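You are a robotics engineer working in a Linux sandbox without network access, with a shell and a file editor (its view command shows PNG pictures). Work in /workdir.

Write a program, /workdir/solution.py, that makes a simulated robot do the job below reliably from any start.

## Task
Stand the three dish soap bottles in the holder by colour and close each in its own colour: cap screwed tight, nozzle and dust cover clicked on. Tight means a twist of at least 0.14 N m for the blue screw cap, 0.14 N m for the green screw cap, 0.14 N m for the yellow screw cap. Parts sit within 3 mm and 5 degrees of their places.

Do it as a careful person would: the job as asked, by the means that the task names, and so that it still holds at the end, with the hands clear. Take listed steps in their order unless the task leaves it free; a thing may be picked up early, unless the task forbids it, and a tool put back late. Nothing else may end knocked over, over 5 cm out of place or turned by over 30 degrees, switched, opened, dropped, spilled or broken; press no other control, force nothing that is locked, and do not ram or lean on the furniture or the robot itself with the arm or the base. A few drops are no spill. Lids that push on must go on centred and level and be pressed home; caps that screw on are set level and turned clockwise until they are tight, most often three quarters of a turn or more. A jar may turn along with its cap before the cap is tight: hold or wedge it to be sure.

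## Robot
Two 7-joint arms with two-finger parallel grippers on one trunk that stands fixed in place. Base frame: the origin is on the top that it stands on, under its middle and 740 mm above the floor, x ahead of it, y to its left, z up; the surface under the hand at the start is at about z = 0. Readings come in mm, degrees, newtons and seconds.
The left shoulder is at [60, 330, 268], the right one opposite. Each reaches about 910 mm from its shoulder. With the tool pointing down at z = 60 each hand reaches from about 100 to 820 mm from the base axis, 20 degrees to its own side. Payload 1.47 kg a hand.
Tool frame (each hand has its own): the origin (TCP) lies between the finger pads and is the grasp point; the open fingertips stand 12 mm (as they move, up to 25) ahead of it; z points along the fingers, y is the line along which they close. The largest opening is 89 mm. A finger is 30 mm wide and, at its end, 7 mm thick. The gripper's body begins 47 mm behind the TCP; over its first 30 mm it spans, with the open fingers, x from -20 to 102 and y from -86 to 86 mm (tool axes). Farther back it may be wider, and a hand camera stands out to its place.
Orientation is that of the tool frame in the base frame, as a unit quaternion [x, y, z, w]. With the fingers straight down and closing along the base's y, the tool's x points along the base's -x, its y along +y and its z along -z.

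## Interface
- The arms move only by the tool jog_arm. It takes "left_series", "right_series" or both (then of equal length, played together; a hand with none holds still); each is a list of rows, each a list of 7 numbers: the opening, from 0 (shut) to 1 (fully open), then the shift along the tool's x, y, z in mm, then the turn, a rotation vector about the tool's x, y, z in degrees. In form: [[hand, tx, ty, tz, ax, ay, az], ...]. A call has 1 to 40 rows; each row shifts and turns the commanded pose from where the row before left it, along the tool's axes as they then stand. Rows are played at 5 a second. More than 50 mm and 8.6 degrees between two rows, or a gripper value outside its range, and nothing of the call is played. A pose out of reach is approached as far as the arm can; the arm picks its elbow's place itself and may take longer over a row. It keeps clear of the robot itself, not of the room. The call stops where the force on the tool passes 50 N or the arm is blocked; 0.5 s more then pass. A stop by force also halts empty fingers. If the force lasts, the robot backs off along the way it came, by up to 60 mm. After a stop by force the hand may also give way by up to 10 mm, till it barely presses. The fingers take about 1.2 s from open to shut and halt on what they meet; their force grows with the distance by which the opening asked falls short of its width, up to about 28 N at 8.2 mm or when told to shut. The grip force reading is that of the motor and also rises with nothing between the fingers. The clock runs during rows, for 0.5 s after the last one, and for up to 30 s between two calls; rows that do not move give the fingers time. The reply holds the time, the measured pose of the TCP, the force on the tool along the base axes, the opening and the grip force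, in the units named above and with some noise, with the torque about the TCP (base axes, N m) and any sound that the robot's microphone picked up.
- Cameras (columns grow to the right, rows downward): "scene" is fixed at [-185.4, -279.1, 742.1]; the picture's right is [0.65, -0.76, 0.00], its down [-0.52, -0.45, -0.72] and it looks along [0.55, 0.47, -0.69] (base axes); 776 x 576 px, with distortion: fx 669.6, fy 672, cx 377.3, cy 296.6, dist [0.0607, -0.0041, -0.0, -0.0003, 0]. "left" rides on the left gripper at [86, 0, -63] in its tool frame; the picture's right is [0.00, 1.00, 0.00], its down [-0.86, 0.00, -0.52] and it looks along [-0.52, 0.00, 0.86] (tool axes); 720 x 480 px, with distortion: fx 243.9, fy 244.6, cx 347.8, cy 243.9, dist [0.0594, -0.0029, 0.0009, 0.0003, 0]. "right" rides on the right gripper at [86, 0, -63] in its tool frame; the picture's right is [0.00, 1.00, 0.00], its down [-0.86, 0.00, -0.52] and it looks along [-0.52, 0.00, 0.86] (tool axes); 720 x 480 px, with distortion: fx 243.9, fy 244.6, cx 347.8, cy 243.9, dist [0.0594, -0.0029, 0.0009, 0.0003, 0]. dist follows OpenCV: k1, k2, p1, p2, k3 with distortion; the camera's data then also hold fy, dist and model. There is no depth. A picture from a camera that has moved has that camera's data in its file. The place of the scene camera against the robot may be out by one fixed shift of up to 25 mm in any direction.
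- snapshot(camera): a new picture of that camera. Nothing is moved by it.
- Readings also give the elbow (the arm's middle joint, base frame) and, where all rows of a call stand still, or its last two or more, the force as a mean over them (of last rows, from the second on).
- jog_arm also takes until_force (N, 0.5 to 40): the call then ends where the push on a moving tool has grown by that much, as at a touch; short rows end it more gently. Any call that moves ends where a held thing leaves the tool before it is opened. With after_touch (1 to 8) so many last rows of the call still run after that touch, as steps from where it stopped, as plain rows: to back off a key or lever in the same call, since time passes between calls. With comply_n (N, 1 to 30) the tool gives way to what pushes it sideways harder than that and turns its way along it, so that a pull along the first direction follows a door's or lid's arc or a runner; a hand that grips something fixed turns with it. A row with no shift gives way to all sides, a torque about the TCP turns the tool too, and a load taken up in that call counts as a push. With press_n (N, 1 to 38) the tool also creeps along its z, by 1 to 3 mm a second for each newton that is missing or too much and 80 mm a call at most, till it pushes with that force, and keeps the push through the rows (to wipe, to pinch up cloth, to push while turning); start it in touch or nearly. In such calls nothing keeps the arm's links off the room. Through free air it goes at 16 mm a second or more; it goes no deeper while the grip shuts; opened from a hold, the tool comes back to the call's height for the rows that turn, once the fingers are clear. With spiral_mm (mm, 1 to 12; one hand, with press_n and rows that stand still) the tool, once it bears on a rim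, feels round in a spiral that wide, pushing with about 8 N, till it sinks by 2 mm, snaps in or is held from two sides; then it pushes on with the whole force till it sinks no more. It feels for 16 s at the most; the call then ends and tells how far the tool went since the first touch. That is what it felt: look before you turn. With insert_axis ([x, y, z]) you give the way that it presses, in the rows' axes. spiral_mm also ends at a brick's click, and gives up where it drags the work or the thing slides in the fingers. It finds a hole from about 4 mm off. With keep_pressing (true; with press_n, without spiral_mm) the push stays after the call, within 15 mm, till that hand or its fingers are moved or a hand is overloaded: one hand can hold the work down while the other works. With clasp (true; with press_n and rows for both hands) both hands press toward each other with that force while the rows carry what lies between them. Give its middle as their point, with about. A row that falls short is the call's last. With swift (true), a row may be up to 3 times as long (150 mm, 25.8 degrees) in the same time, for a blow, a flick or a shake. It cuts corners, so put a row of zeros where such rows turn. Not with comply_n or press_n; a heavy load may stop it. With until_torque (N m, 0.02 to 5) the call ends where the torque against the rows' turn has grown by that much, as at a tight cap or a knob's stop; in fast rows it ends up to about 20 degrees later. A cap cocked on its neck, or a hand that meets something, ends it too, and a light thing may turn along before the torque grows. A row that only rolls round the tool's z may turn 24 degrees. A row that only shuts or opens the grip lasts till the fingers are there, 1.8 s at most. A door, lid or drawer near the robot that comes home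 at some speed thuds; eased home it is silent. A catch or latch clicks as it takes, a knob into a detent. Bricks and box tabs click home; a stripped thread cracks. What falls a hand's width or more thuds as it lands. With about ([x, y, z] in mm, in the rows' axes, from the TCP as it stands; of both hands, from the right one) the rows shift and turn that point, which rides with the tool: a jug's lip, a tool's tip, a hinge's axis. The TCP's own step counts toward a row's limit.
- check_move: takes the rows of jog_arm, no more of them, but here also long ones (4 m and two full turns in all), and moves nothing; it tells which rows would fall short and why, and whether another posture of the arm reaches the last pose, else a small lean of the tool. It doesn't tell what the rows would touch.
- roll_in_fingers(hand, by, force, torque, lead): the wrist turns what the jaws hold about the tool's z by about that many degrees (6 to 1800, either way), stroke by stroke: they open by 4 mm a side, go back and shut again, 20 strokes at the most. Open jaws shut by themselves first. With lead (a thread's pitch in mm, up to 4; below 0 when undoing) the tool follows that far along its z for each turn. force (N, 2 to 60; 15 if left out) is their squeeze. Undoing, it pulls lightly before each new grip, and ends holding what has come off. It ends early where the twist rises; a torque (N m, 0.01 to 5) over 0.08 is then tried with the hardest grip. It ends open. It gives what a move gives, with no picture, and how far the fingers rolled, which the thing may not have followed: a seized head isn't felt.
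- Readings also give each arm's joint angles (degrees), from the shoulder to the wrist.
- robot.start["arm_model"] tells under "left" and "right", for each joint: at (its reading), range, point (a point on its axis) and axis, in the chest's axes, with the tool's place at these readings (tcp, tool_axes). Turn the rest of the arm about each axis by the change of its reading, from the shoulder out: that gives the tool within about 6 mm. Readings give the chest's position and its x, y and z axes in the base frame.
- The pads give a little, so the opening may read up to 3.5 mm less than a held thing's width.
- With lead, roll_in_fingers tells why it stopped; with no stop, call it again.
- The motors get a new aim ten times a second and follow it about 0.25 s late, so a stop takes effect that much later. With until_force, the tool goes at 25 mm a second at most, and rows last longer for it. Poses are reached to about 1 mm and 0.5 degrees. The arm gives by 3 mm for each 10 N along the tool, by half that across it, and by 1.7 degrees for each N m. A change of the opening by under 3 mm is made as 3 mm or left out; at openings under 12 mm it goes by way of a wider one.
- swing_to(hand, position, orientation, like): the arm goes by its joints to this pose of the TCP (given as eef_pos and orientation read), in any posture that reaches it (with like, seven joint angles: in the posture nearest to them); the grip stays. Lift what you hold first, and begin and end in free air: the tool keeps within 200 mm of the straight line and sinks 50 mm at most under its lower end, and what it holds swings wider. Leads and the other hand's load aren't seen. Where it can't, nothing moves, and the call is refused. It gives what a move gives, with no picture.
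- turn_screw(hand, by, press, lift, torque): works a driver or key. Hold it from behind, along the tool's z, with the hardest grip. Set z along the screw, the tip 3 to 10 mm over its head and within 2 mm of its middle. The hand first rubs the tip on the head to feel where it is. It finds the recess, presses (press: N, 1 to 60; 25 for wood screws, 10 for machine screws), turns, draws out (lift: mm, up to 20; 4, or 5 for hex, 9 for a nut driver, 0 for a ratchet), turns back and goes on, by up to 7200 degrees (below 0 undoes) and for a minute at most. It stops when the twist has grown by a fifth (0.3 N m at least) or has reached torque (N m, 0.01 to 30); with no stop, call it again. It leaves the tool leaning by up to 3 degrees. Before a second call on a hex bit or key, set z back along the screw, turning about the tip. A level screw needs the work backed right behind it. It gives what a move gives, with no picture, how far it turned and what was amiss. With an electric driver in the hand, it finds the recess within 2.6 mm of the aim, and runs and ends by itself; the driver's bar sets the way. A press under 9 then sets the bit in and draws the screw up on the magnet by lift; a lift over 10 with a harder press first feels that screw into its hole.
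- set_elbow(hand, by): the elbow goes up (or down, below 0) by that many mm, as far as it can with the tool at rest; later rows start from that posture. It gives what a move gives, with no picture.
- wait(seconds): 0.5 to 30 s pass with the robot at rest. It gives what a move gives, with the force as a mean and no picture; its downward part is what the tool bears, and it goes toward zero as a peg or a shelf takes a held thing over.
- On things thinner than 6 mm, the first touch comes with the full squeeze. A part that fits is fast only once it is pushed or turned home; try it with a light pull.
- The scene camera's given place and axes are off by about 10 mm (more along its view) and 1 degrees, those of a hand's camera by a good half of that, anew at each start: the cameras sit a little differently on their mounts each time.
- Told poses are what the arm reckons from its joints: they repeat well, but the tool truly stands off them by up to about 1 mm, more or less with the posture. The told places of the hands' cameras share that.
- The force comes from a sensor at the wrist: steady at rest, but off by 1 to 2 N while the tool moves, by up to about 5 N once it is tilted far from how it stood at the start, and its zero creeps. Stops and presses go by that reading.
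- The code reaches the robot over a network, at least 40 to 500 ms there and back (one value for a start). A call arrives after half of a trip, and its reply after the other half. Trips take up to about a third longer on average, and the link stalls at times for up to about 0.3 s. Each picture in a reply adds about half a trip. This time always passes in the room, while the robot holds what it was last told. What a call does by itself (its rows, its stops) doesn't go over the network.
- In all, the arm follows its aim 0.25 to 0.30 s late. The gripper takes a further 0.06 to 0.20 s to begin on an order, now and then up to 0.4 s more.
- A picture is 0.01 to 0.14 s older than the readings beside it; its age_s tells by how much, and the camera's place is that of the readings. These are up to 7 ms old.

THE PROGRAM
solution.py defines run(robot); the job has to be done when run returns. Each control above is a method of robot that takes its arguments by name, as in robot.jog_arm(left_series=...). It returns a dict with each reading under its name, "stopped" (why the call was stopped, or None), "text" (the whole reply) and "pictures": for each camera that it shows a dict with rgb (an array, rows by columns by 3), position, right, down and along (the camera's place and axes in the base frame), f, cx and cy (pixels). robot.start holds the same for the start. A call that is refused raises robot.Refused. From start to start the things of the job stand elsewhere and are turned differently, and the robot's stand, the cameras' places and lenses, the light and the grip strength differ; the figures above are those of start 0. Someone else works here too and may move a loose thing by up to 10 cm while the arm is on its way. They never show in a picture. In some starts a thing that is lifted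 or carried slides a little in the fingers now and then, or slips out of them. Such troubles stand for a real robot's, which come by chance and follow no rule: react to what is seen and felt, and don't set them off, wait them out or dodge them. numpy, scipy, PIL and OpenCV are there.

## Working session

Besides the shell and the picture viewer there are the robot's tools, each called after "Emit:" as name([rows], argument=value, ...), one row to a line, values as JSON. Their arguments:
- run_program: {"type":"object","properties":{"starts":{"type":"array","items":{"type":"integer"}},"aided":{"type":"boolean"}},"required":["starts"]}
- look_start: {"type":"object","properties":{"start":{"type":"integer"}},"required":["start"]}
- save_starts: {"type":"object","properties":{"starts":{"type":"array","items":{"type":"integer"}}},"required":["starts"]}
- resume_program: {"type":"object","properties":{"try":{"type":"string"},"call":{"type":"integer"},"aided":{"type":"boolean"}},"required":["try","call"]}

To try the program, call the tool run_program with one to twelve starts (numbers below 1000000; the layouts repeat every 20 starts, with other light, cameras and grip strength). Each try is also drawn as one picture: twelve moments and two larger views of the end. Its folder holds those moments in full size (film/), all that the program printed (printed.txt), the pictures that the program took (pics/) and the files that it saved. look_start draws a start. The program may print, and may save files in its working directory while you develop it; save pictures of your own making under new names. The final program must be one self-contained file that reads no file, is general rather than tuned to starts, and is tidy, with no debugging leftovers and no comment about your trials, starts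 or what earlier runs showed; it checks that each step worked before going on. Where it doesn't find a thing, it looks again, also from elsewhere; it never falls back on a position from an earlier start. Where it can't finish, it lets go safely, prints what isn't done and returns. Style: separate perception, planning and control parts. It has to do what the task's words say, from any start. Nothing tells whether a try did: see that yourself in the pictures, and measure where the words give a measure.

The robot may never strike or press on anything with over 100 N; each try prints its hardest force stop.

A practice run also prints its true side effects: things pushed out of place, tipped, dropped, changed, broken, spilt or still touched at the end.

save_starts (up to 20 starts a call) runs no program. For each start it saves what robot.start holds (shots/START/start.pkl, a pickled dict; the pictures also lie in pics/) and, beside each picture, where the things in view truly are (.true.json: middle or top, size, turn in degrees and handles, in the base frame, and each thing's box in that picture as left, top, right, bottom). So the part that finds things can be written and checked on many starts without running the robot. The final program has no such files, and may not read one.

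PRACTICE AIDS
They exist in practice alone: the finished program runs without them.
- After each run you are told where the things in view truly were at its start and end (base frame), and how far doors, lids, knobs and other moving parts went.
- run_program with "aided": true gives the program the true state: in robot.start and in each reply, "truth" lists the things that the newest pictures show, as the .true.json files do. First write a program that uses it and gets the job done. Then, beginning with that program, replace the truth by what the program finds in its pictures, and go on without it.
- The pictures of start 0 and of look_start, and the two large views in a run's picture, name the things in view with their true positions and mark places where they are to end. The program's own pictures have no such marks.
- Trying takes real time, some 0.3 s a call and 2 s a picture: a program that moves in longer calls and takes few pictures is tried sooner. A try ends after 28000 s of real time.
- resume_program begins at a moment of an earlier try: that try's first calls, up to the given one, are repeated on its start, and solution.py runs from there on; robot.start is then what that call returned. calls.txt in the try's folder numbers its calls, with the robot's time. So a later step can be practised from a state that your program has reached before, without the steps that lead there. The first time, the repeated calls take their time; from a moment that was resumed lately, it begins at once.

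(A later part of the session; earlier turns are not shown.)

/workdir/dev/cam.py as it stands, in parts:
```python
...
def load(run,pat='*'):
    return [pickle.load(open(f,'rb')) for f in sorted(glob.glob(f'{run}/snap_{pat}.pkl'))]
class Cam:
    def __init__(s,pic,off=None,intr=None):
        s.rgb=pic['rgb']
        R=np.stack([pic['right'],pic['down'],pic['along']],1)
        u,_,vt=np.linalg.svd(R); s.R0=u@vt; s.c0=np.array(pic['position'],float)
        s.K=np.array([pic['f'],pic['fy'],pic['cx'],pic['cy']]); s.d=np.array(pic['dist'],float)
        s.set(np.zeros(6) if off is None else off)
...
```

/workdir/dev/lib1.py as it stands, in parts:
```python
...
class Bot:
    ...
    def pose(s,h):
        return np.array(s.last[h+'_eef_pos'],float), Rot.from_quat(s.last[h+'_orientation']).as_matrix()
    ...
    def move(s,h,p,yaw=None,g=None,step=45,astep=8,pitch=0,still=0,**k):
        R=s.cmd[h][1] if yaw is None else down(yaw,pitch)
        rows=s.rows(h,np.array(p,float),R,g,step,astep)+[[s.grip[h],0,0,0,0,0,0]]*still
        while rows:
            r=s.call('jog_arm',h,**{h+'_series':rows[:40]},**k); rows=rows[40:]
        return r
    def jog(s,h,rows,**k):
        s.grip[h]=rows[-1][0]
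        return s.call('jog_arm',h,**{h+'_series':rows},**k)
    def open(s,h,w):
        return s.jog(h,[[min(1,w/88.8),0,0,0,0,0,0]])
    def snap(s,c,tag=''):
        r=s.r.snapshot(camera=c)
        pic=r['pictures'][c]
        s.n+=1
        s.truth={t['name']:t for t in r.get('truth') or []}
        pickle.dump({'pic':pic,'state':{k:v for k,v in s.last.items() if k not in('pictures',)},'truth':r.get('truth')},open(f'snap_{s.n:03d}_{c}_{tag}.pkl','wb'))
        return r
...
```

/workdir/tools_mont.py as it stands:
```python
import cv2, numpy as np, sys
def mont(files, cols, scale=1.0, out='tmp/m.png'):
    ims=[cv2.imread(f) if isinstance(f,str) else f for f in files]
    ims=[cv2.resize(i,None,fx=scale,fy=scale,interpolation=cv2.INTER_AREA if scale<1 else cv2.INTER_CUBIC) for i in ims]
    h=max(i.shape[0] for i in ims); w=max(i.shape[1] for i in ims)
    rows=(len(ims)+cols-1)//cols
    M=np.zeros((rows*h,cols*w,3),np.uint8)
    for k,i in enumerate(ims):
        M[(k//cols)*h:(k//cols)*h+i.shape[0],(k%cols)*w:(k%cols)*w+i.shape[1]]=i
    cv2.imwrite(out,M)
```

View /workdir/tmp/m0.png

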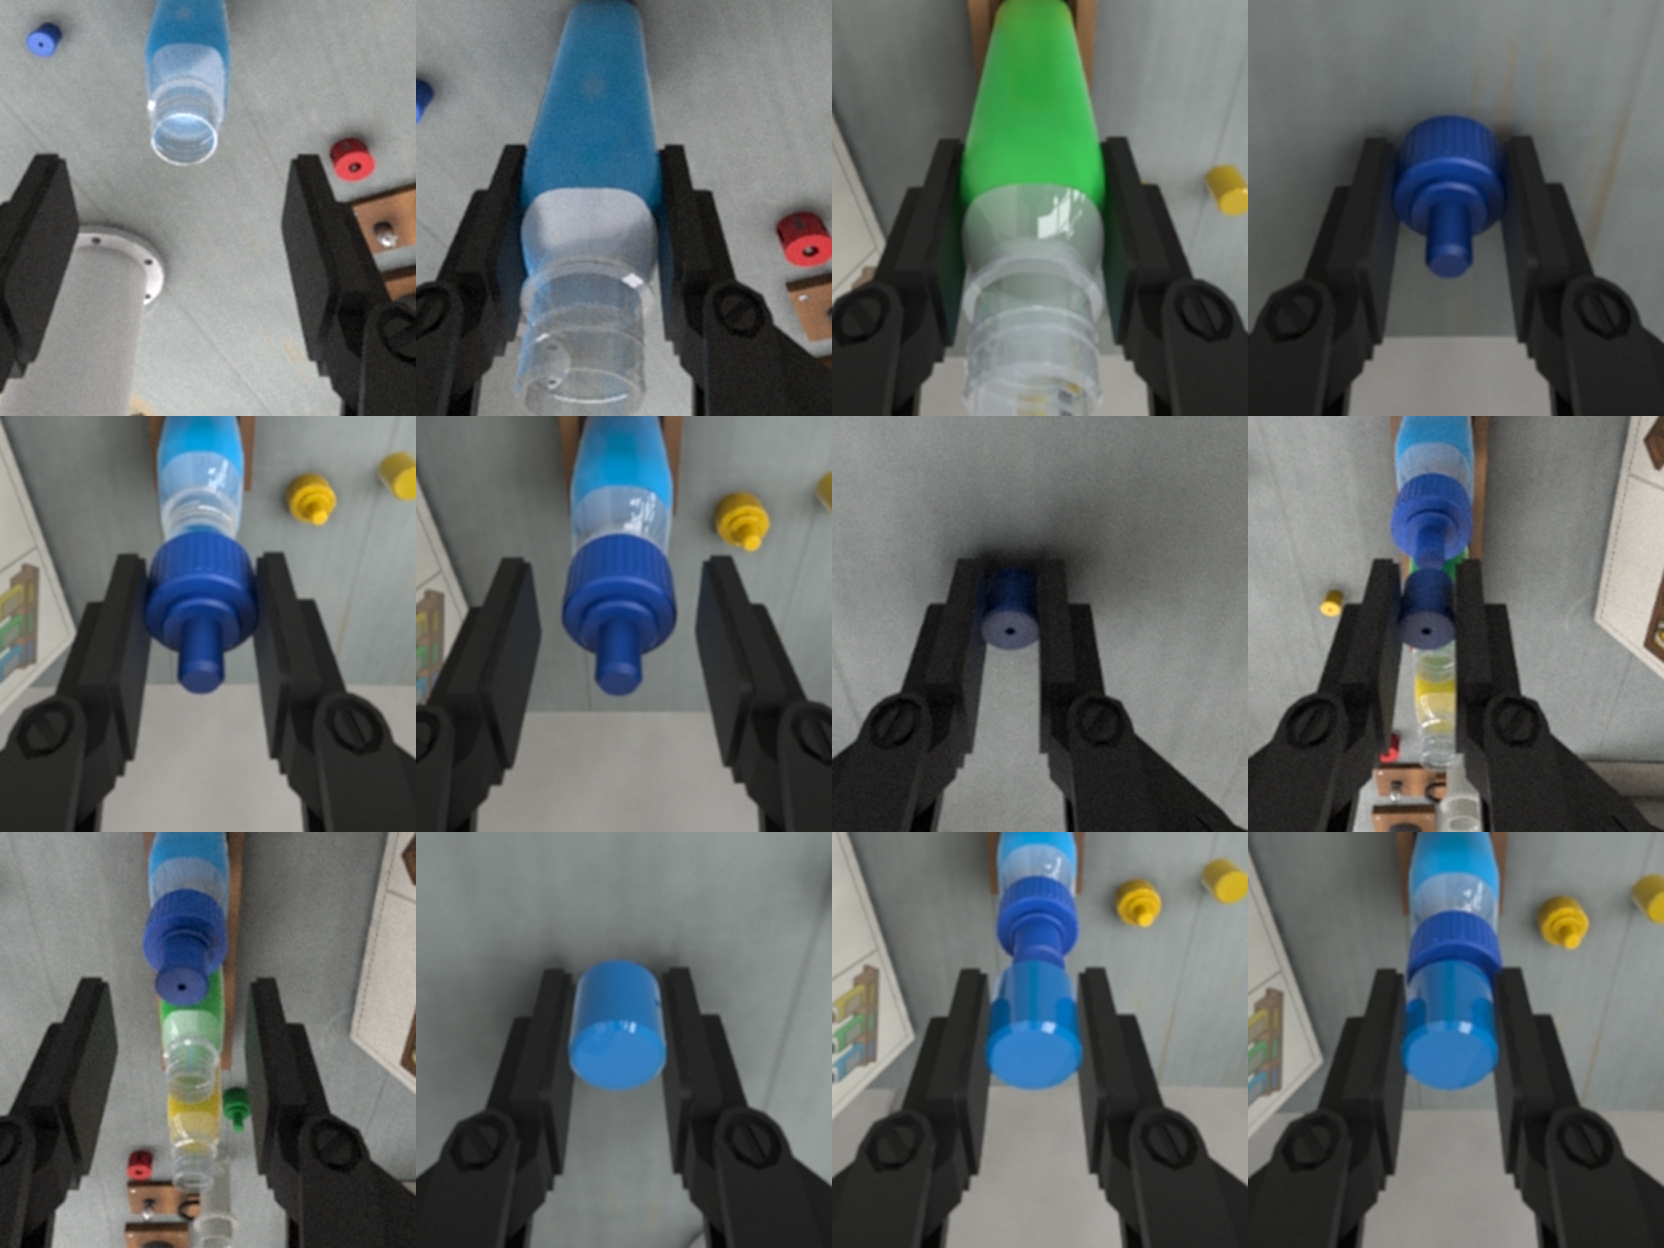

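```bash
cd /workdir; cat > dev/core.py <<'E'
import numpy as np, cv2, pickle, glob
from functools import cached_property
from scipy.optimize import least_squares
from scipy.spatial.transform import Rotation
def turn(axis,deg): return Rotation.from_euler(axis,deg,degrees=True).as_matrix()
def load(run,pat='*'):
    return [pickle.load(open(f,'rb')) for f in sorted(glob.glob(f'{run}/snap_{pat}.pkl'))]
HUES={'wood':(8,36),'yellow':(38,66),'green':(95,160),'blue':(188,245)}
TINTS={'wood':(1,0,-1),'yellow':(.4,.6,-1),'green':(-.6,1,-.4),'blue':(-1,0,1)}
class View:
    def __init__(s,pic,err):
        s.rgb=pic['rgb']; s.err=err
        u,_,vt=np.linalg.svd(np.stack([pic['right'],pic['down'],pic['along']],1)); s.R0=u@vt; s.c0=np.array(pic['position'],float)
        s.f0=np.array([pic['f'],pic['fy']]); s.pp=np.array([pic['cx'],pic['cy']]); s.d=np.array(pic['dist'],float)
        s._t={}; s._m={}; s.update()
    def update(s):
        s.c=s.c0+s.R0@s.err[:3]; s.R=s.R0@Rotation.from_rotvec(np.radians(s.err[3:6])).as_matrix(); s.f=s.f0*(1+(s.err[6]/100 if len(s.err)>6 else 0))
        s.p=s.pp+(s.err[7:9] if len(s.err)>8 else 0)
    def flat(s,P):
        q=(np.asarray(P,float)-s.c)@s.R
        return q[...,:2]/np.maximum(q[...,2:],1)
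    def bend(s,p):
        x,y=p[...,0],p[...,1]; r2=np.minimum(x*x+y*y,9); d=s.d
        k=1+r2*(d[0]+r2*(d[1]+r2*d[4]))
        return np.stack([x*k+2*d[2]*x*y+d[3]*(r2+2*x*x),y*k+d[2]*(r2+2*y*y)+2*d[3]*x*y],-1)
    def proj(s,P): return s.bend(s.flat(P))*s.f+s.p
    def onz(s,uv,z):
        b=(np.asarray(uv,float)-s.p)/s.f; p=b.copy()
        for _ in range(15): p+=0.8*(b-s.bend(p))
        r=np.concatenate([p,np.ones_like(p[...,:1])],-1)@s.R.T
        return s.c+r*((z-s.c[2])/r[...,2:])
    @cached_property
    def bal(s):
        im=cv2.GaussianBlur(s.rgb.astype(np.float32),(0,0),0.7)
        px=im[::4,::4].reshape(-1,3); hi,lo=px.max(1),px.min(1)
        g=np.median(px[(hi-lo<0.3*hi)&(hi>50)&(hi<240)],0)
        return im/g
    @cached_property
    def hsv(s): return cv2.cvtColor(s.bal.astype(np.float32),cv2.COLOR_RGB2HSV)
    def tint(s,c):
        if c not in s._t: s._t[c]=(s.bal@np.array(TINTS[c])).astype(np.float32)
        return s._t[c]
    def mask(s,c):
        if c not in s._m:
            h,sa,v=cv2.split(s.hsv); s._m[c]=((h>HUES[c][0])&(h<HUES[c][1])&(sa>0.35)&(sa*v>0.1)).astype(np.uint8)
        return s._m[c]
def sample(im,uv,mode=cv2.INTER_LINEAR):
    uv=np.asarray(uv,np.float32)
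    return cv2.remap(im,uv[...,0],uv[...,1],mode,borderMode=cv2.BORDER_CONSTANT)
def box(x,y,z0,z1): return np.array([[a*x/2,b*y/2,z] for a in(-1,1) for b in(-1,1) for z in(z0,z1)],float)
def lathe(*prof,n=32):
    a=np.linspace(0,2*np.pi,n,endpoint=False)
    return np.concatenate([np.stack([r*np.cos(a),r*np.sin(a),0*a+z],1) for r,z in prof])
class Thing:
    def __init__(s,colour,pieces,pos,R=np.eye(3)): s.colour=colour; s.pieces=pieces; s.pos=np.array(pos,float); s.R=R
    def world(s): return [p@s.R.T+s.pos for p in s.pieces]
def outline(v,t,step=2.0):
    W=t.world(); F=[(v.flat(p)*v.f).astype(np.float32) for p in W]
    H=[cv2.convexHull(f,returnPoints=False)[:,0] for f in F]
    off=np.cumsum([0]+[len(p) for p in W]); I=[];J=[];T=[]
    for k,(f,h) in enumerate(zip(F,H)):
        h2=np.roll(h,-1); cum=np.r_[0,np.cumsum(np.linalg.norm(f[h2]-f[h],axis=1))]
        at=np.linspace(0,cum[-1],int(np.clip(cum[-1]/step,24,400)),endpoint=False)+1e-3
        e=np.searchsorted(cum,at)-1; tt=(at-cum[e])/(cum[e+1]-cum[e])
        p=f[h[e]]+(f[h2[e]]-f[h[e]])*tt[:,None]; keep=np.ones(len(p),bool)
        for m in range(len(W)):
            if m!=k:
                a=F[m][H[m]]; d=np.roll(a,-1,0)-a; n=np.stack([d[:,1],-d[:,0]],1)/np.linalg.norm(d,axis=1,keepdims=True)
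                keep&=(p@n.T-(a*n).sum(1)).max(1)>(-0.01 if k<m else 0.3)
        I.append(h[e][keep]+off[k]); J.append(h2[e][keep]+off[k]); T.append(tt[keep])
    I,J,T=map(np.concatenate,(I,J,T)); A=np.concatenate(W)
    P=A[I]+(A[J]-A[I])*T[:,None]; uv=v.proj(P); d=v.proj(P+(A[J]-A[I])*1e-3)-uv
    n=np.stack([d[:,1],-d[:,0]],1)/np.maximum(np.linalg.norm(d,axis=1,keepdims=True),1e-12)
    return (I,J,T),uv,n
def edges(v,colour,uv,n,reach):
    s=np.arange(-reach-3.5,reach+3.6,0.5)
    line=uv[:,None]+n[:,None]*s[:,None]
    t=sample(v.tint(colour),line); m=sample(v.mask(colour),line,cv2.INTER_NEAREST)
    g=t[:,:-3]-t[:,3:]; g=g[:,1:]+g[:,:-1]; ss=s[2:-2]
    ok=np.zeros_like(g,bool); ok[:,4:-4]=(m[:,:-12]+m[:,2:-10]>0)&(m[:,12:]==0)&(g[:,4:-4]>=g[:,3:-5])&(g[:,4:-4]>=g[:,5:-3])
    k=np.argmax(g*ok*(1-0.5*np.abs(ss)/(reach+2)),1); i=np.arange(len(k)); k1=np.clip(k,1,g.shape[1]-2)
    a,b,c=g[i,k1-1],g[i,k1],g[i,k1+1]
    d=ss[k1]+0.25*(a-c)/np.minimum(a-2*b+c,-1e-6)
    H,W=v.rgb.shape[:2]
    inside=(uv>reach+3).all(1)&(uv<np.array([W,H])-reach-4).all(1)
    return d,ok[i,k]&(b>0.08)&inside,inside
def fit(pairs,x0,apply,reaches=(8,4,2,2),prior=None,verbose=False):
    x=np.array(x0,float); x00=x.copy()
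    for reach in reaches:
        apply(x); obs=[]
        for v,t in pairs:
            (I,J,T),uv,n=outline(v,t); d,ok,ins=edges(v,t.colour,uv,n,reach)
            obs.append((v,t,I[ok],J[ok],T[ok,None],n[ok],(uv*n).sum(1)[ok]+d[ok],ins.sum()))
        def res(x,split=False):
            apply(x); r=[]
            for v,t,I,J,T,n,b,_ in obs:
                A=np.concatenate(t.world()); r.append((v.proj(A[I]*(1-T)+A[J]*T)*n).sum(1)-b)
            return r if split else np.concatenate(r+([(x-x00)/prior] if prior is not None else []))
        x=least_squares(res,x,loss='cauchy',f_scale=max(0.4,reach/4),max_nfev=12,x_scale='jac').x
    r=res(x,True)
    if verbose: print(' '.join(f'{len(a)}/{o[-1]}:{np.median(abs(a)):.2f}/{np.median(a):.2f}' for a,o in zip(r,obs) if len(a)))
    return x
def draw(v,things,scale=2,crop=None):
    im=cv2.resize(v.rgb[...,::-1],None,fx=scale,fy=scale,interpolation=cv2.INTER_CUBIC); allp=[]
    for t in things:
        _,uv,n=outline(v,t); d,ok,ins=edges(v,t.colour,uv,n,2); allp.append(uv)
        for p,o in zip(uv,ok): cv2.circle(im,tuple(int(round(a)) for a in np.clip((p+.5)*scale-.5,-1e4,1e4)),1,(255,0,255) if o else (0,0,255),-1)
    if crop:
        c=(np.concatenate(allp).mean(0)*scale).astype(int); im=cv2.getRectSubPix(im,(crop,crop),(float(c[0]),float(c[1])))
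    return im
E
export OMP_NUM_THREADS=1 OPENBLAS_NUM_THREADS=1; cat > dev/t1.py <<'E'
import sys; sys.path.insert(0,'dev'); sys.path.insert(0,'.')
from core import *
from tools_mont import mont
np.set_printoptions(precision=2,suppress=True,linewidth=200)
for run,pat,off,hp in [('003_start0','*right*',[6.65,-1.23,0.64,-0.65,0.35,-0.21],[389,50.4,-0.3]),('003_start0','*left*',[0.52,2.95,5.65,-0.1,0.24,0.45],[389,50.4,-0.3]),('004_start4','*right*',[-1.61,1.51,-19.16,-0.42,0.04,-0.04],None),('004_start4','*left*',[6.28,0.67,-4.49,0.14,-0.11,0.03],None)]:
    S=load('runs/'+run,pat); err=np.r_[off,0,0,0]
    V=[View(s['pic'],err) for s in S]
    if hp is None:
        n,lab,st,ce=cv2.connectedComponentsWithStats(V[1].mask('wood')); k=1+np.argmax(st[1:,4]); P=V[1].onz(np.argwhere(lab==k)[:,::-1],35)
        hp=[*P.mean(0)[:2],np.degrees(np.arctan(-np.polyfit(P[:,1],P[:,0],1)[0]))]
    t=Thing('wood',None,[0,0,0])
    def ap(x):
        t.pos=np.r_[x[:2],0]; t.R=turn('z',x[2]); t.pieces=[box(x[3],x[4],0,x[5]),box(x[6],x[7],0,x[8])]
        err[:len(x)-9]=x[9:]
        for v in V: v.update()
    x=fit([(v,t) for v in V],np.r_[hp,60,248,40,60,276,8,off],ap,(10,6,3,2,2),prior=np.r_[100,100,100,[3]*6,[10]*6],verbose=True); print(x)
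    x=fit([(v,t) for v in V],np.r_[x,0,0,0],ap,(2,2),prior=np.r_[100,100,100,[3]*6,[10]*9]); print(x)
    if pat=='*right*' and run.startswith('003'): mont([draw(V[k],[t],1) for k in (1,3,10,12)],2,1,'tmp/m0.png')
E
time python3 dev/t1.py
```

```text
168/248:0.12/-0.03 300/362:0.28/0.17 251/369:0.12/0.02 355/366:0.17/-0.13 282/371:0.17/-0.10 329/332:0.25/-0.25 299/345:0.17/0.00 291/295:0.20/-0.19 234/293:0.12/-0.01 279/400:0.24/-0.02 386/413:0.20/0.14 270/306:0.19/0.05 341/422:0.17/0.09 367/425:0.23/0.09
[389.21  51.12  -0.06  59.64 249.64  38.87  59.14 279.04   6.98   6.52  -1.54   0.81  -0.72   0.39  -0.25]
[389.22  51.06  -0.07  59.63 249.7   38.86  59.13 279.13   7.     6.51  -1.58   0.51  -0.7    0.35  -0.24   0.18  -0.23  -0.15]
204/288:0.14/-0.04 217/303:0.16/0.14 216/302:0.06/-0.02 215/302:0.07/-0.04 275/371:0.11/0.08 324/328:0.12/-0.11 230/296:0.10/-0.01 296/406:0.10/0.01
[389.43  50.06   0.14  59.92 249.97  39.08  58.85 278.43   7.75   0.96   2.55   5.63  -0.16   0.15   0.42]
[389.5   49.94   0.17  60.06 250.41  38.92  59.03 279.07   7.58   0.91   2.38   5.09  -0.12  -0.     0.39   0.14  -0.84  -0.39]
177/248:0.31/0.27 252/305:0.10/0.00 251/349:0.08/0.01 302/306:0.13/-0.11 297/345:0.14/0.09 280/283:0.13/-0.07 184/279:0.13/-0.10 268/306:0.12/-0.03 256/288:0.13/-0.06 389/413:0.12/0.04
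[389.13  50.26  -0.19  60.09 250.4   38.55  59.36 279.76   6.72  -1.32   0.61 -19.92  -0.53  -0.03  -0.02]
[389.18  50.33  -0.18  60.23 250.7   38.33  59.52 280.34   6.37  -1.47   0.32 -19.82  -0.41  -0.04  -0.03  -0.03  -0.23  -0.82]
186/255:0.32/0.31 267/315:0.18/-0.10 236/329:0.13/-0.02 335/343:0.10/-0.04 241/340:0.13/-0.06 276/286:0.16/0.15 189/288:0.24/-0.20 296/312:0.08/-0.01 387/413:0.17/0.03
[391.36  49.96  -0.05  60.41 251.71  38.61  59.79 281.95   6.18   5.9    1.73  -4.59   0.27  -0.06  -0.1 ]
[391.34  49.98  -0.07  60.48 251.87  38.46  59.86 282.02   6.09   5.74   1.73  -4.06   0.24  -0.1   -0.09  -0.27  -0.43   0.2 ]
real	0m10.165s
user	0m7.597s
sys	0m0.588s
```

View /workdir/tmp/m0.png

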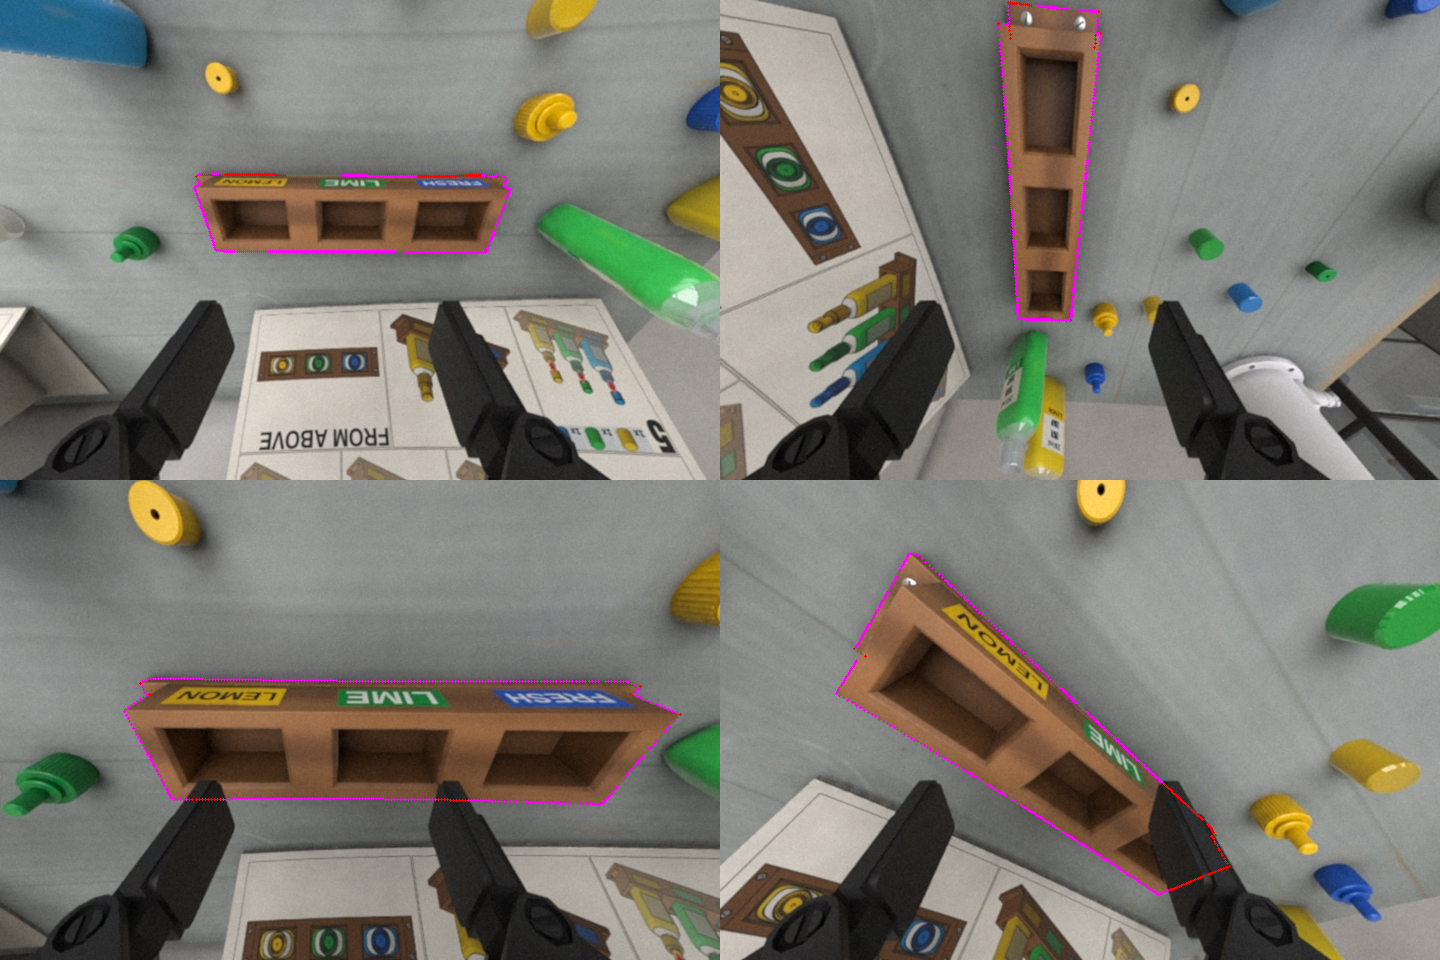

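```bash
cd /workdir; export OMP_NUM_THREADS=1 OPENBLAS_NUM_THREADS=1; cat > dev/t2.py <<'E'
import sys; sys.path.insert(0,'dev'); sys.path.insert(0,'.')
from core import *
from tools_mont import mont
np.set_printoptions(precision=2,suppress=True,linewidth=200)
err={'right':np.array([6.52,-1.54,0.81,-0.72,0.39,-0.25]),'left':np.array([0.96,2.55,5.63,-0.16,0.15,0.42])}
for h in err:
    V=[View(s['pic'],err[h]) for s in load('runs/003_start0',f'*{h}*')]
    t=Thing('wood',None,[0,0,0])
    def ap(x):
        t.pos=np.r_[x[:2],0]; t.R=turn('z',x[2]); t.pieces=[box(60,250,x[3],40),box(60,280,x[3],8)]
        err[h][:]=x[4:]
        for v in V: v.update()
    print(h,fit([(v,t) for v in V],np.r_[389,50,0,0,err[h]],ap,(3,2,2)))
V=[View(s['pic'],err['right']) for s in load('runs/003_start0','*right*')+load('runs/002_start0','*right*')+load('runs/005_start0','001*')]
def near(p,dmax): return [v for v in V if np.linalg.norm(v.c-p)<dmax and (abs(v.proj(p)-[360,220])<[330,200]).all() and (p-v.c)@v.R[:,2]>0]
ims=[]
def sup(a,b,z,e,n=48):
    t=np.linspace(0,2*np.pi,n,endpoint=False); c,s=np.cos(t),np.sin(t)
    return np.stack([a*np.sign(c)*abs(c)**(2/e),b*np.sign(s)*abs(s)**(2/e),0*t+z],1)
for name,col,p,x0,mk,dm in [
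 ('cap','green',[431,-169,0],[15.5,18.5,11,22,5,36,0],lambda x:[lathe((x[0],x[6]),(x[0],x[1])),lathe((x[2],10),(x[2],x[3])),lathe((x[4],10),(x[4],x[5]))],260),
 ('cap','yellow',[313,198,0],[15.5,18.5,11,22,5,36,0],lambda x:[lathe((x[0],x[6]),(x[0],x[1])),lathe((x[2],10),(x[2],x[3])),lathe((x[4],10),(x[4],x[5]))],300),
 ('noz','yellow',[289,-46,0],[8.5,17,0],lambda x:[lathe((x[0],x[2]),(x[0],x[1]))],280),
 ('cov','green',[226,80,0],[13,25,0],lambda x:[lathe((x[0],x[2]),(x[0],x[1]))],280),
 ('cov','yellow',[253,180,0],[13,25,0],lambda x:[lathe((x[0],x[2]),(x[0],x[1]))],330),
 ('bot','green',[413,267,55],[28,18,4,105,0,28,18],lambda x:[np.r_[sup(x[5],x[6],x[4],x[2]),sup(x[0],x[1],x[3],x[2])]],450),
 ('bot','blue',[261,-121,-115],[28,18,4,105,0,28,18],lambda x:[np.r_[sup(x[5],x[6],x[4],x[2]),sup(x[0],x[1],x[3],x[2])]],450),
 ]:
    t=Thing(col,None,[0,0,0]); vs=near(np.r_[p[:2],10 if name!='bot' else 50],dm)
    def ap(x): t.pos=np.r_[x[:2],0]; t.R=turn('z',x[2]); t.pieces=mk(x[3:])
    x=fit([(v,t) for v in vs],np.r_[p,x0],ap,(4,3,2,2),prior=np.r_[5,5,2,[2]*len(x0)],verbose=False); print(name,col,len(vs),x)
    vs.sort(key=lambda v:np.linalg.norm(v.c-t.pos))
    if name=='bot': ims+=[draw(v,[t],1.6,360) for v in vs[:9:2]]
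    else: ims+=[draw(vs[0],[t],3.5,360)]
mont(ims,5,1,'tmp/m0.png')
E
time python3 dev/t2.py
```

```text
right [389.28  51.18   0.01   1.27   6.49  -0.7   -0.54  -0.65   0.41  -0.3 ]
left [389.39  50.04   0.2    1.79   0.82   3.03   4.76  -0.14   0.19   0.36]
cap green 2 [ 428.97 -167.7    -0.52   15.06   19.     11.     22.      5.11   36.27    1.83]
cap yellow 6 [312.12 199.63  -1.77  15.32  17.57  10.93  21.26   5.11  35.17   0.45]
noz yellow 11 [287.94 -45.17  -1.32   8.24  16.99   0.72]
cov green 6 [224.45  81.33  -0.6   12.09  24.1   -0.16]
cov yellow 8 [252.21 180.89  -7.48  12.03  24.41  -0.27]
bot green 9 [412.31 271.67  58.39  24.69  17.62   5.76  97.86   4.77  31.84  15.82]
bot blue 11 [ 260.28 -119.81 -115.58   26.59   17.2     4.88  102.96    4.3    27.73   16.3 ]/workdir/dev/t2.py:19: RuntimeWarning: divide by zero encountered in power
  return np.stack([a*np.sign(c)*abs(c)**(2/e),b*np.sign(s)*abs(s)**(2/e),0*t+z],1)
/workdir/dev/t2.py:19: RuntimeWarning: invalid value encountered in multiply
  return np.stack([a*np.sign(c)*abs(c)**(2/e),b*np.sign(s)*abs(s)**(2/e),0*t+z],1)

real	0m8.289s
user	0m6.418s
sys	0m0.601s
```

View /workdir/tmp/m0.png

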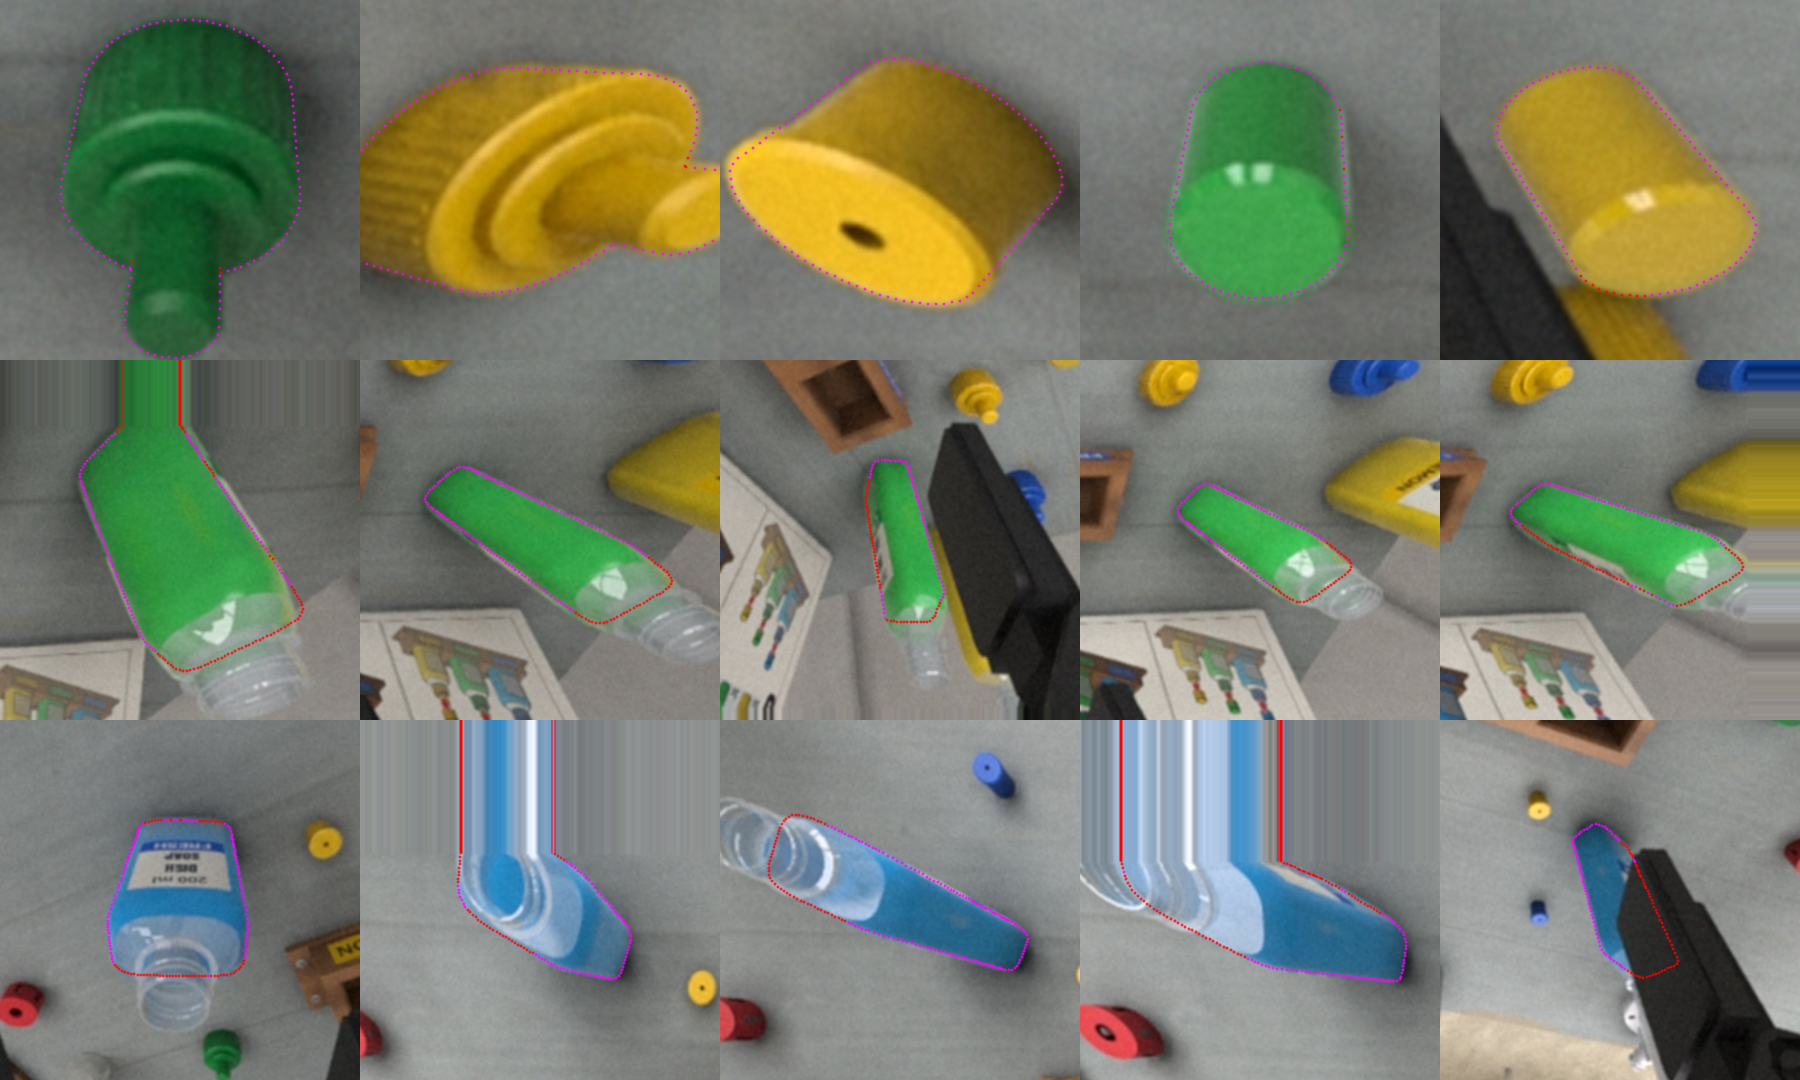

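```bash
cd /workdir; cat dev/lib1.py > solution.py; cat >> solution.py <<'E'
def run(robot):
    import io,contextlib
    b=Bot(robot); h='left'
    def q(): return contextlib.redirect_stdout(io.StringIO())
    def rep(tag,r):
        with q(): b.snap('scene')
        p,R=b.pose(h); T=b.truth
        print(tag,'yaw%.1f'%np.degrees(np.arctan2(-R[0,1],R[1,1])),'Tz',r[h+'_torque'][2],'F',r[h+'_force'],'cap',T['blue screw cap']['yaw'],'bot',T['blue dish soap bottle']['yaw'],r.get('heard',''),(r['stopped'] or '')[:70])
    with q(): r=b.open(h,0)
    rep('grip',r)
    for i in range(12):
        with q(): r=b.jog(h,[[0,0,0,0,0,0,1.5]]+[[0,0,0,0,0,0,0]]*3)
        rep('turn',r)
    for i in range(3):
        with q(): r=b.jog(h,[[0,0,0,0,0,0,8]]+[[0,0,0,0,0,0,0]]*3)
        rep('turn',r)
    with q():
        r=b.open(h,45)
    rep('open',r)
    with q():
        b.cmd[h]=b.pose(h); b.move(h,[389,134,230]); b.open(h,0); b.move(h,[389,134,200],90)
    r=b.move(h,[389,134,170],step=2,until_force=2)
    with q(): b.move(h,[389,134,230]); b.move(h,[300,60,230],90); b.move(h,[300,60,35])
    r=b.move(h,[300,60,15],step=2,until_force=2)
    with q(): b.move(h,[300,60,80]); b.move(h,[351,92,80],0,); b.move(h,[351,92,72])
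    r=b.move(h,[351,92,50],step=2,until_force=2)
    with q(): b.move(h,[330,92,90]); b.move(h,[300,92,250])
E
```

```text
(no output)
```

Emit:
resume_program(try="007_start0", call=77, aided=true)

```text
start 0: the program ran to its end; ended at 219 s after 48 calls; force stops 0; side effects: none; picture: runs/011_start0/film.png
truly, at the start (base frame, mm): blue dish soap bottle middle [261.0, -121.0, 69.0], turned -115.0 degrees; green dish soap bottle middle [413.0, 267.0, 69.0], turned 55.0 degrees; yellow dish soap bottle middle [382.0, 373.0, 69.0], turned -43.0 degrees; blue screw cap middle [311.0, 326.0, 18.0], turned -68.0 degrees; blue nozzle middle [165.0, -101.0, 9.0], turned 86.0 degrees; blue dust cover middle [155.0, 150.0, 13.0], turned -84.0 degrees; green screw cap middle [431.0, -169.0, 18.0], turned -109.0 degrees; green nozzle middle [90.0, 109.0, 9.0], turned 19.0 degrees; green dust cover middle [226.0, 80.0, 13.0], turned 13.0 degrees; yellow screw cap middle [313.0, 198.0, 18.0], turned -101.0 degrees; yellow nozzle middle [289.0, -46.0, 9.0], turned -115.0 degrees; yellow dust cover middle [253.0, 180.0, 13.0], turned -158.0 degrees; pump barrel middle [410.0, -285.0, 42.0], turned -90.0 degrees; ball cage middle [320.0, -285.0, 9.0], turned -90.0 degrees; leaflet middle [617.0, 144.0, 133.0], turned -86.0 degrees; gasket middle [387.0, -375.0, 19.0], turned -90.0 degrees
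truly, at the end (base frame, mm): blue dish soap bottle middle [390.0, 135.0, 77.0], turned -93.0 degrees; green dish soap bottle middle [390.0, 51.0, 77.0], turned 90.0 degrees; yellow dish soap bottle middle [390.0, -35.0, 77.0], turned -90.0 degrees; blue screw cap middle [390.0, 135.0, 148.0], turned 110.0 degrees; blue nozzle middle [165.0, -101.0, 9.0], turned 86.0 degrees; blue dust cover middle [155.0, 150.0, 13.0], turned -84.0 degrees; green screw cap middle [431.0, -169.0, 18.0], turned -109.0 degrees; green nozzle middle [90.0, 109.0, 9.0], turned 19.0 degrees; green dust cover middle [226.0, 80.0, 13.0], turned 13.0 degrees; yellow screw cap middle [313.0, 198.0, 18.0], turned -101.0 degrees; yellow nozzle middle [289.0, -46.0, 9.0], turned -115.0 degrees; yellow dust cover middle [253.0, 180.0, 13.0], turned -158.0 degrees; pump barrel middle [410.0, -285.0, 42.0], turned -90.0 degrees; ball cage middle [320.0, -285.0, 9.0], turned -90.0 degrees; valve ball middle [325.0, -375.0, 19.0], turned -90.0 degrees; gasket middle [387.0, -375.0, 19.0], turned -90.0 degrees
grip yaw142.7 Tz 0.0 F [-0.3, 0.1, 0.1] cap 120.0 bot -90.0  
turn yaw141.2 Tz 0.01 F [-0.1, 0.3, 0.0] cap 119.0 bot -91.0  
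turn yaw139.8 Tz 0.03 F [0.3, 0.1, 0.0] cap 117.0 bot -93.0  
turn yaw138.5 Tz 0.16 F [-0.1, 0.5, 0.2] cap 117.0 bot -93.0  
turn yaw137.2 Tz 0.13 F [-0.1, 0.2, 0.1] cap 117.0 bot -93.0  
turn yaw135.6 Tz 0.1 F [-0.2, 0.4, 0.1] cap 117.0 bot -93.0  
turn yaw134.0 Tz 0.11 F [-0.2, 0.2, 0.0] cap 117.0 bot -93.0  
turn yaw132.7 Tz 0.22 F [-0.2, -0.2, -0.1] cap 116.0 bot -93.0  
turn yaw131.1 Tz 0.24 F [-0.2, -0.4, 0.2] cap 116.0 bot -93.0  
turn yaw129.7 Tz 0.23 F [-0.1, 0.1, 0.1] cap 114.0 bot -93.0  
turn yaw128.4 Tz 0.25 F [-0.4, 0.2, 0.1] cap 113.0 bot -93.0  
turn yaw126.8 Tz 0.25 F [-0.2, 0.2, 0.1] cap 112.0 bot -93.0  
turn yaw125.2 Tz 0.24 F [-0.3, 0.1, 0.2] cap 110.0 bot -93.0  
turn yaw117.5 Tz 0.36 F [-0.2, -0.1, 0.1] cap 109.0 bot -93.0  
turn yaw109.1 Tz 0.2 F [0.2, 0.4, 0.1] cap 110.0 bot -93.0  
turn yaw101.2 Tz 0.11 F [-0.1, 0.3, 0.1] cap 110.0 bot -93.0  
open yaw100.7 Tz 0.0 F [-0.3, 0.1, 0.1] cap 110.0 bot -93.0  
jog_ l 202.5 {'until_force': 2} [388.8 133.9 189.7] yaw90.0 F [-0.4, 0.4, 0.6] T [-0.03, -0.05, 0.01] w 0.0 20.7 q7 -61.6 ['stopped in row 7 (left hand): the force on the tool changed by as much as was asked']
jog_ l 209.0 {'until_force': 2} [299.7  60.5  24.1] yaw90.1 F [-0.5, 0.6, 0.6] T [-0.05, -0.06, 0.01] w 0.0 20.6 q7 -37.3 ['stopped in row 7 (left hand): the force on the tool changed by as much as was asked']
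jog_ l 216.3 {'until_force': 2} [351.5  91.8  64. ] yaw0.1 F [-0.7, 0.5, 0.6] T [-0.04, -0.07, 0.01] w 0.0 21.3 q7 -140.7 ['stopped in row 6 (left hand): the force on the tool changed by as much as was asked']
```

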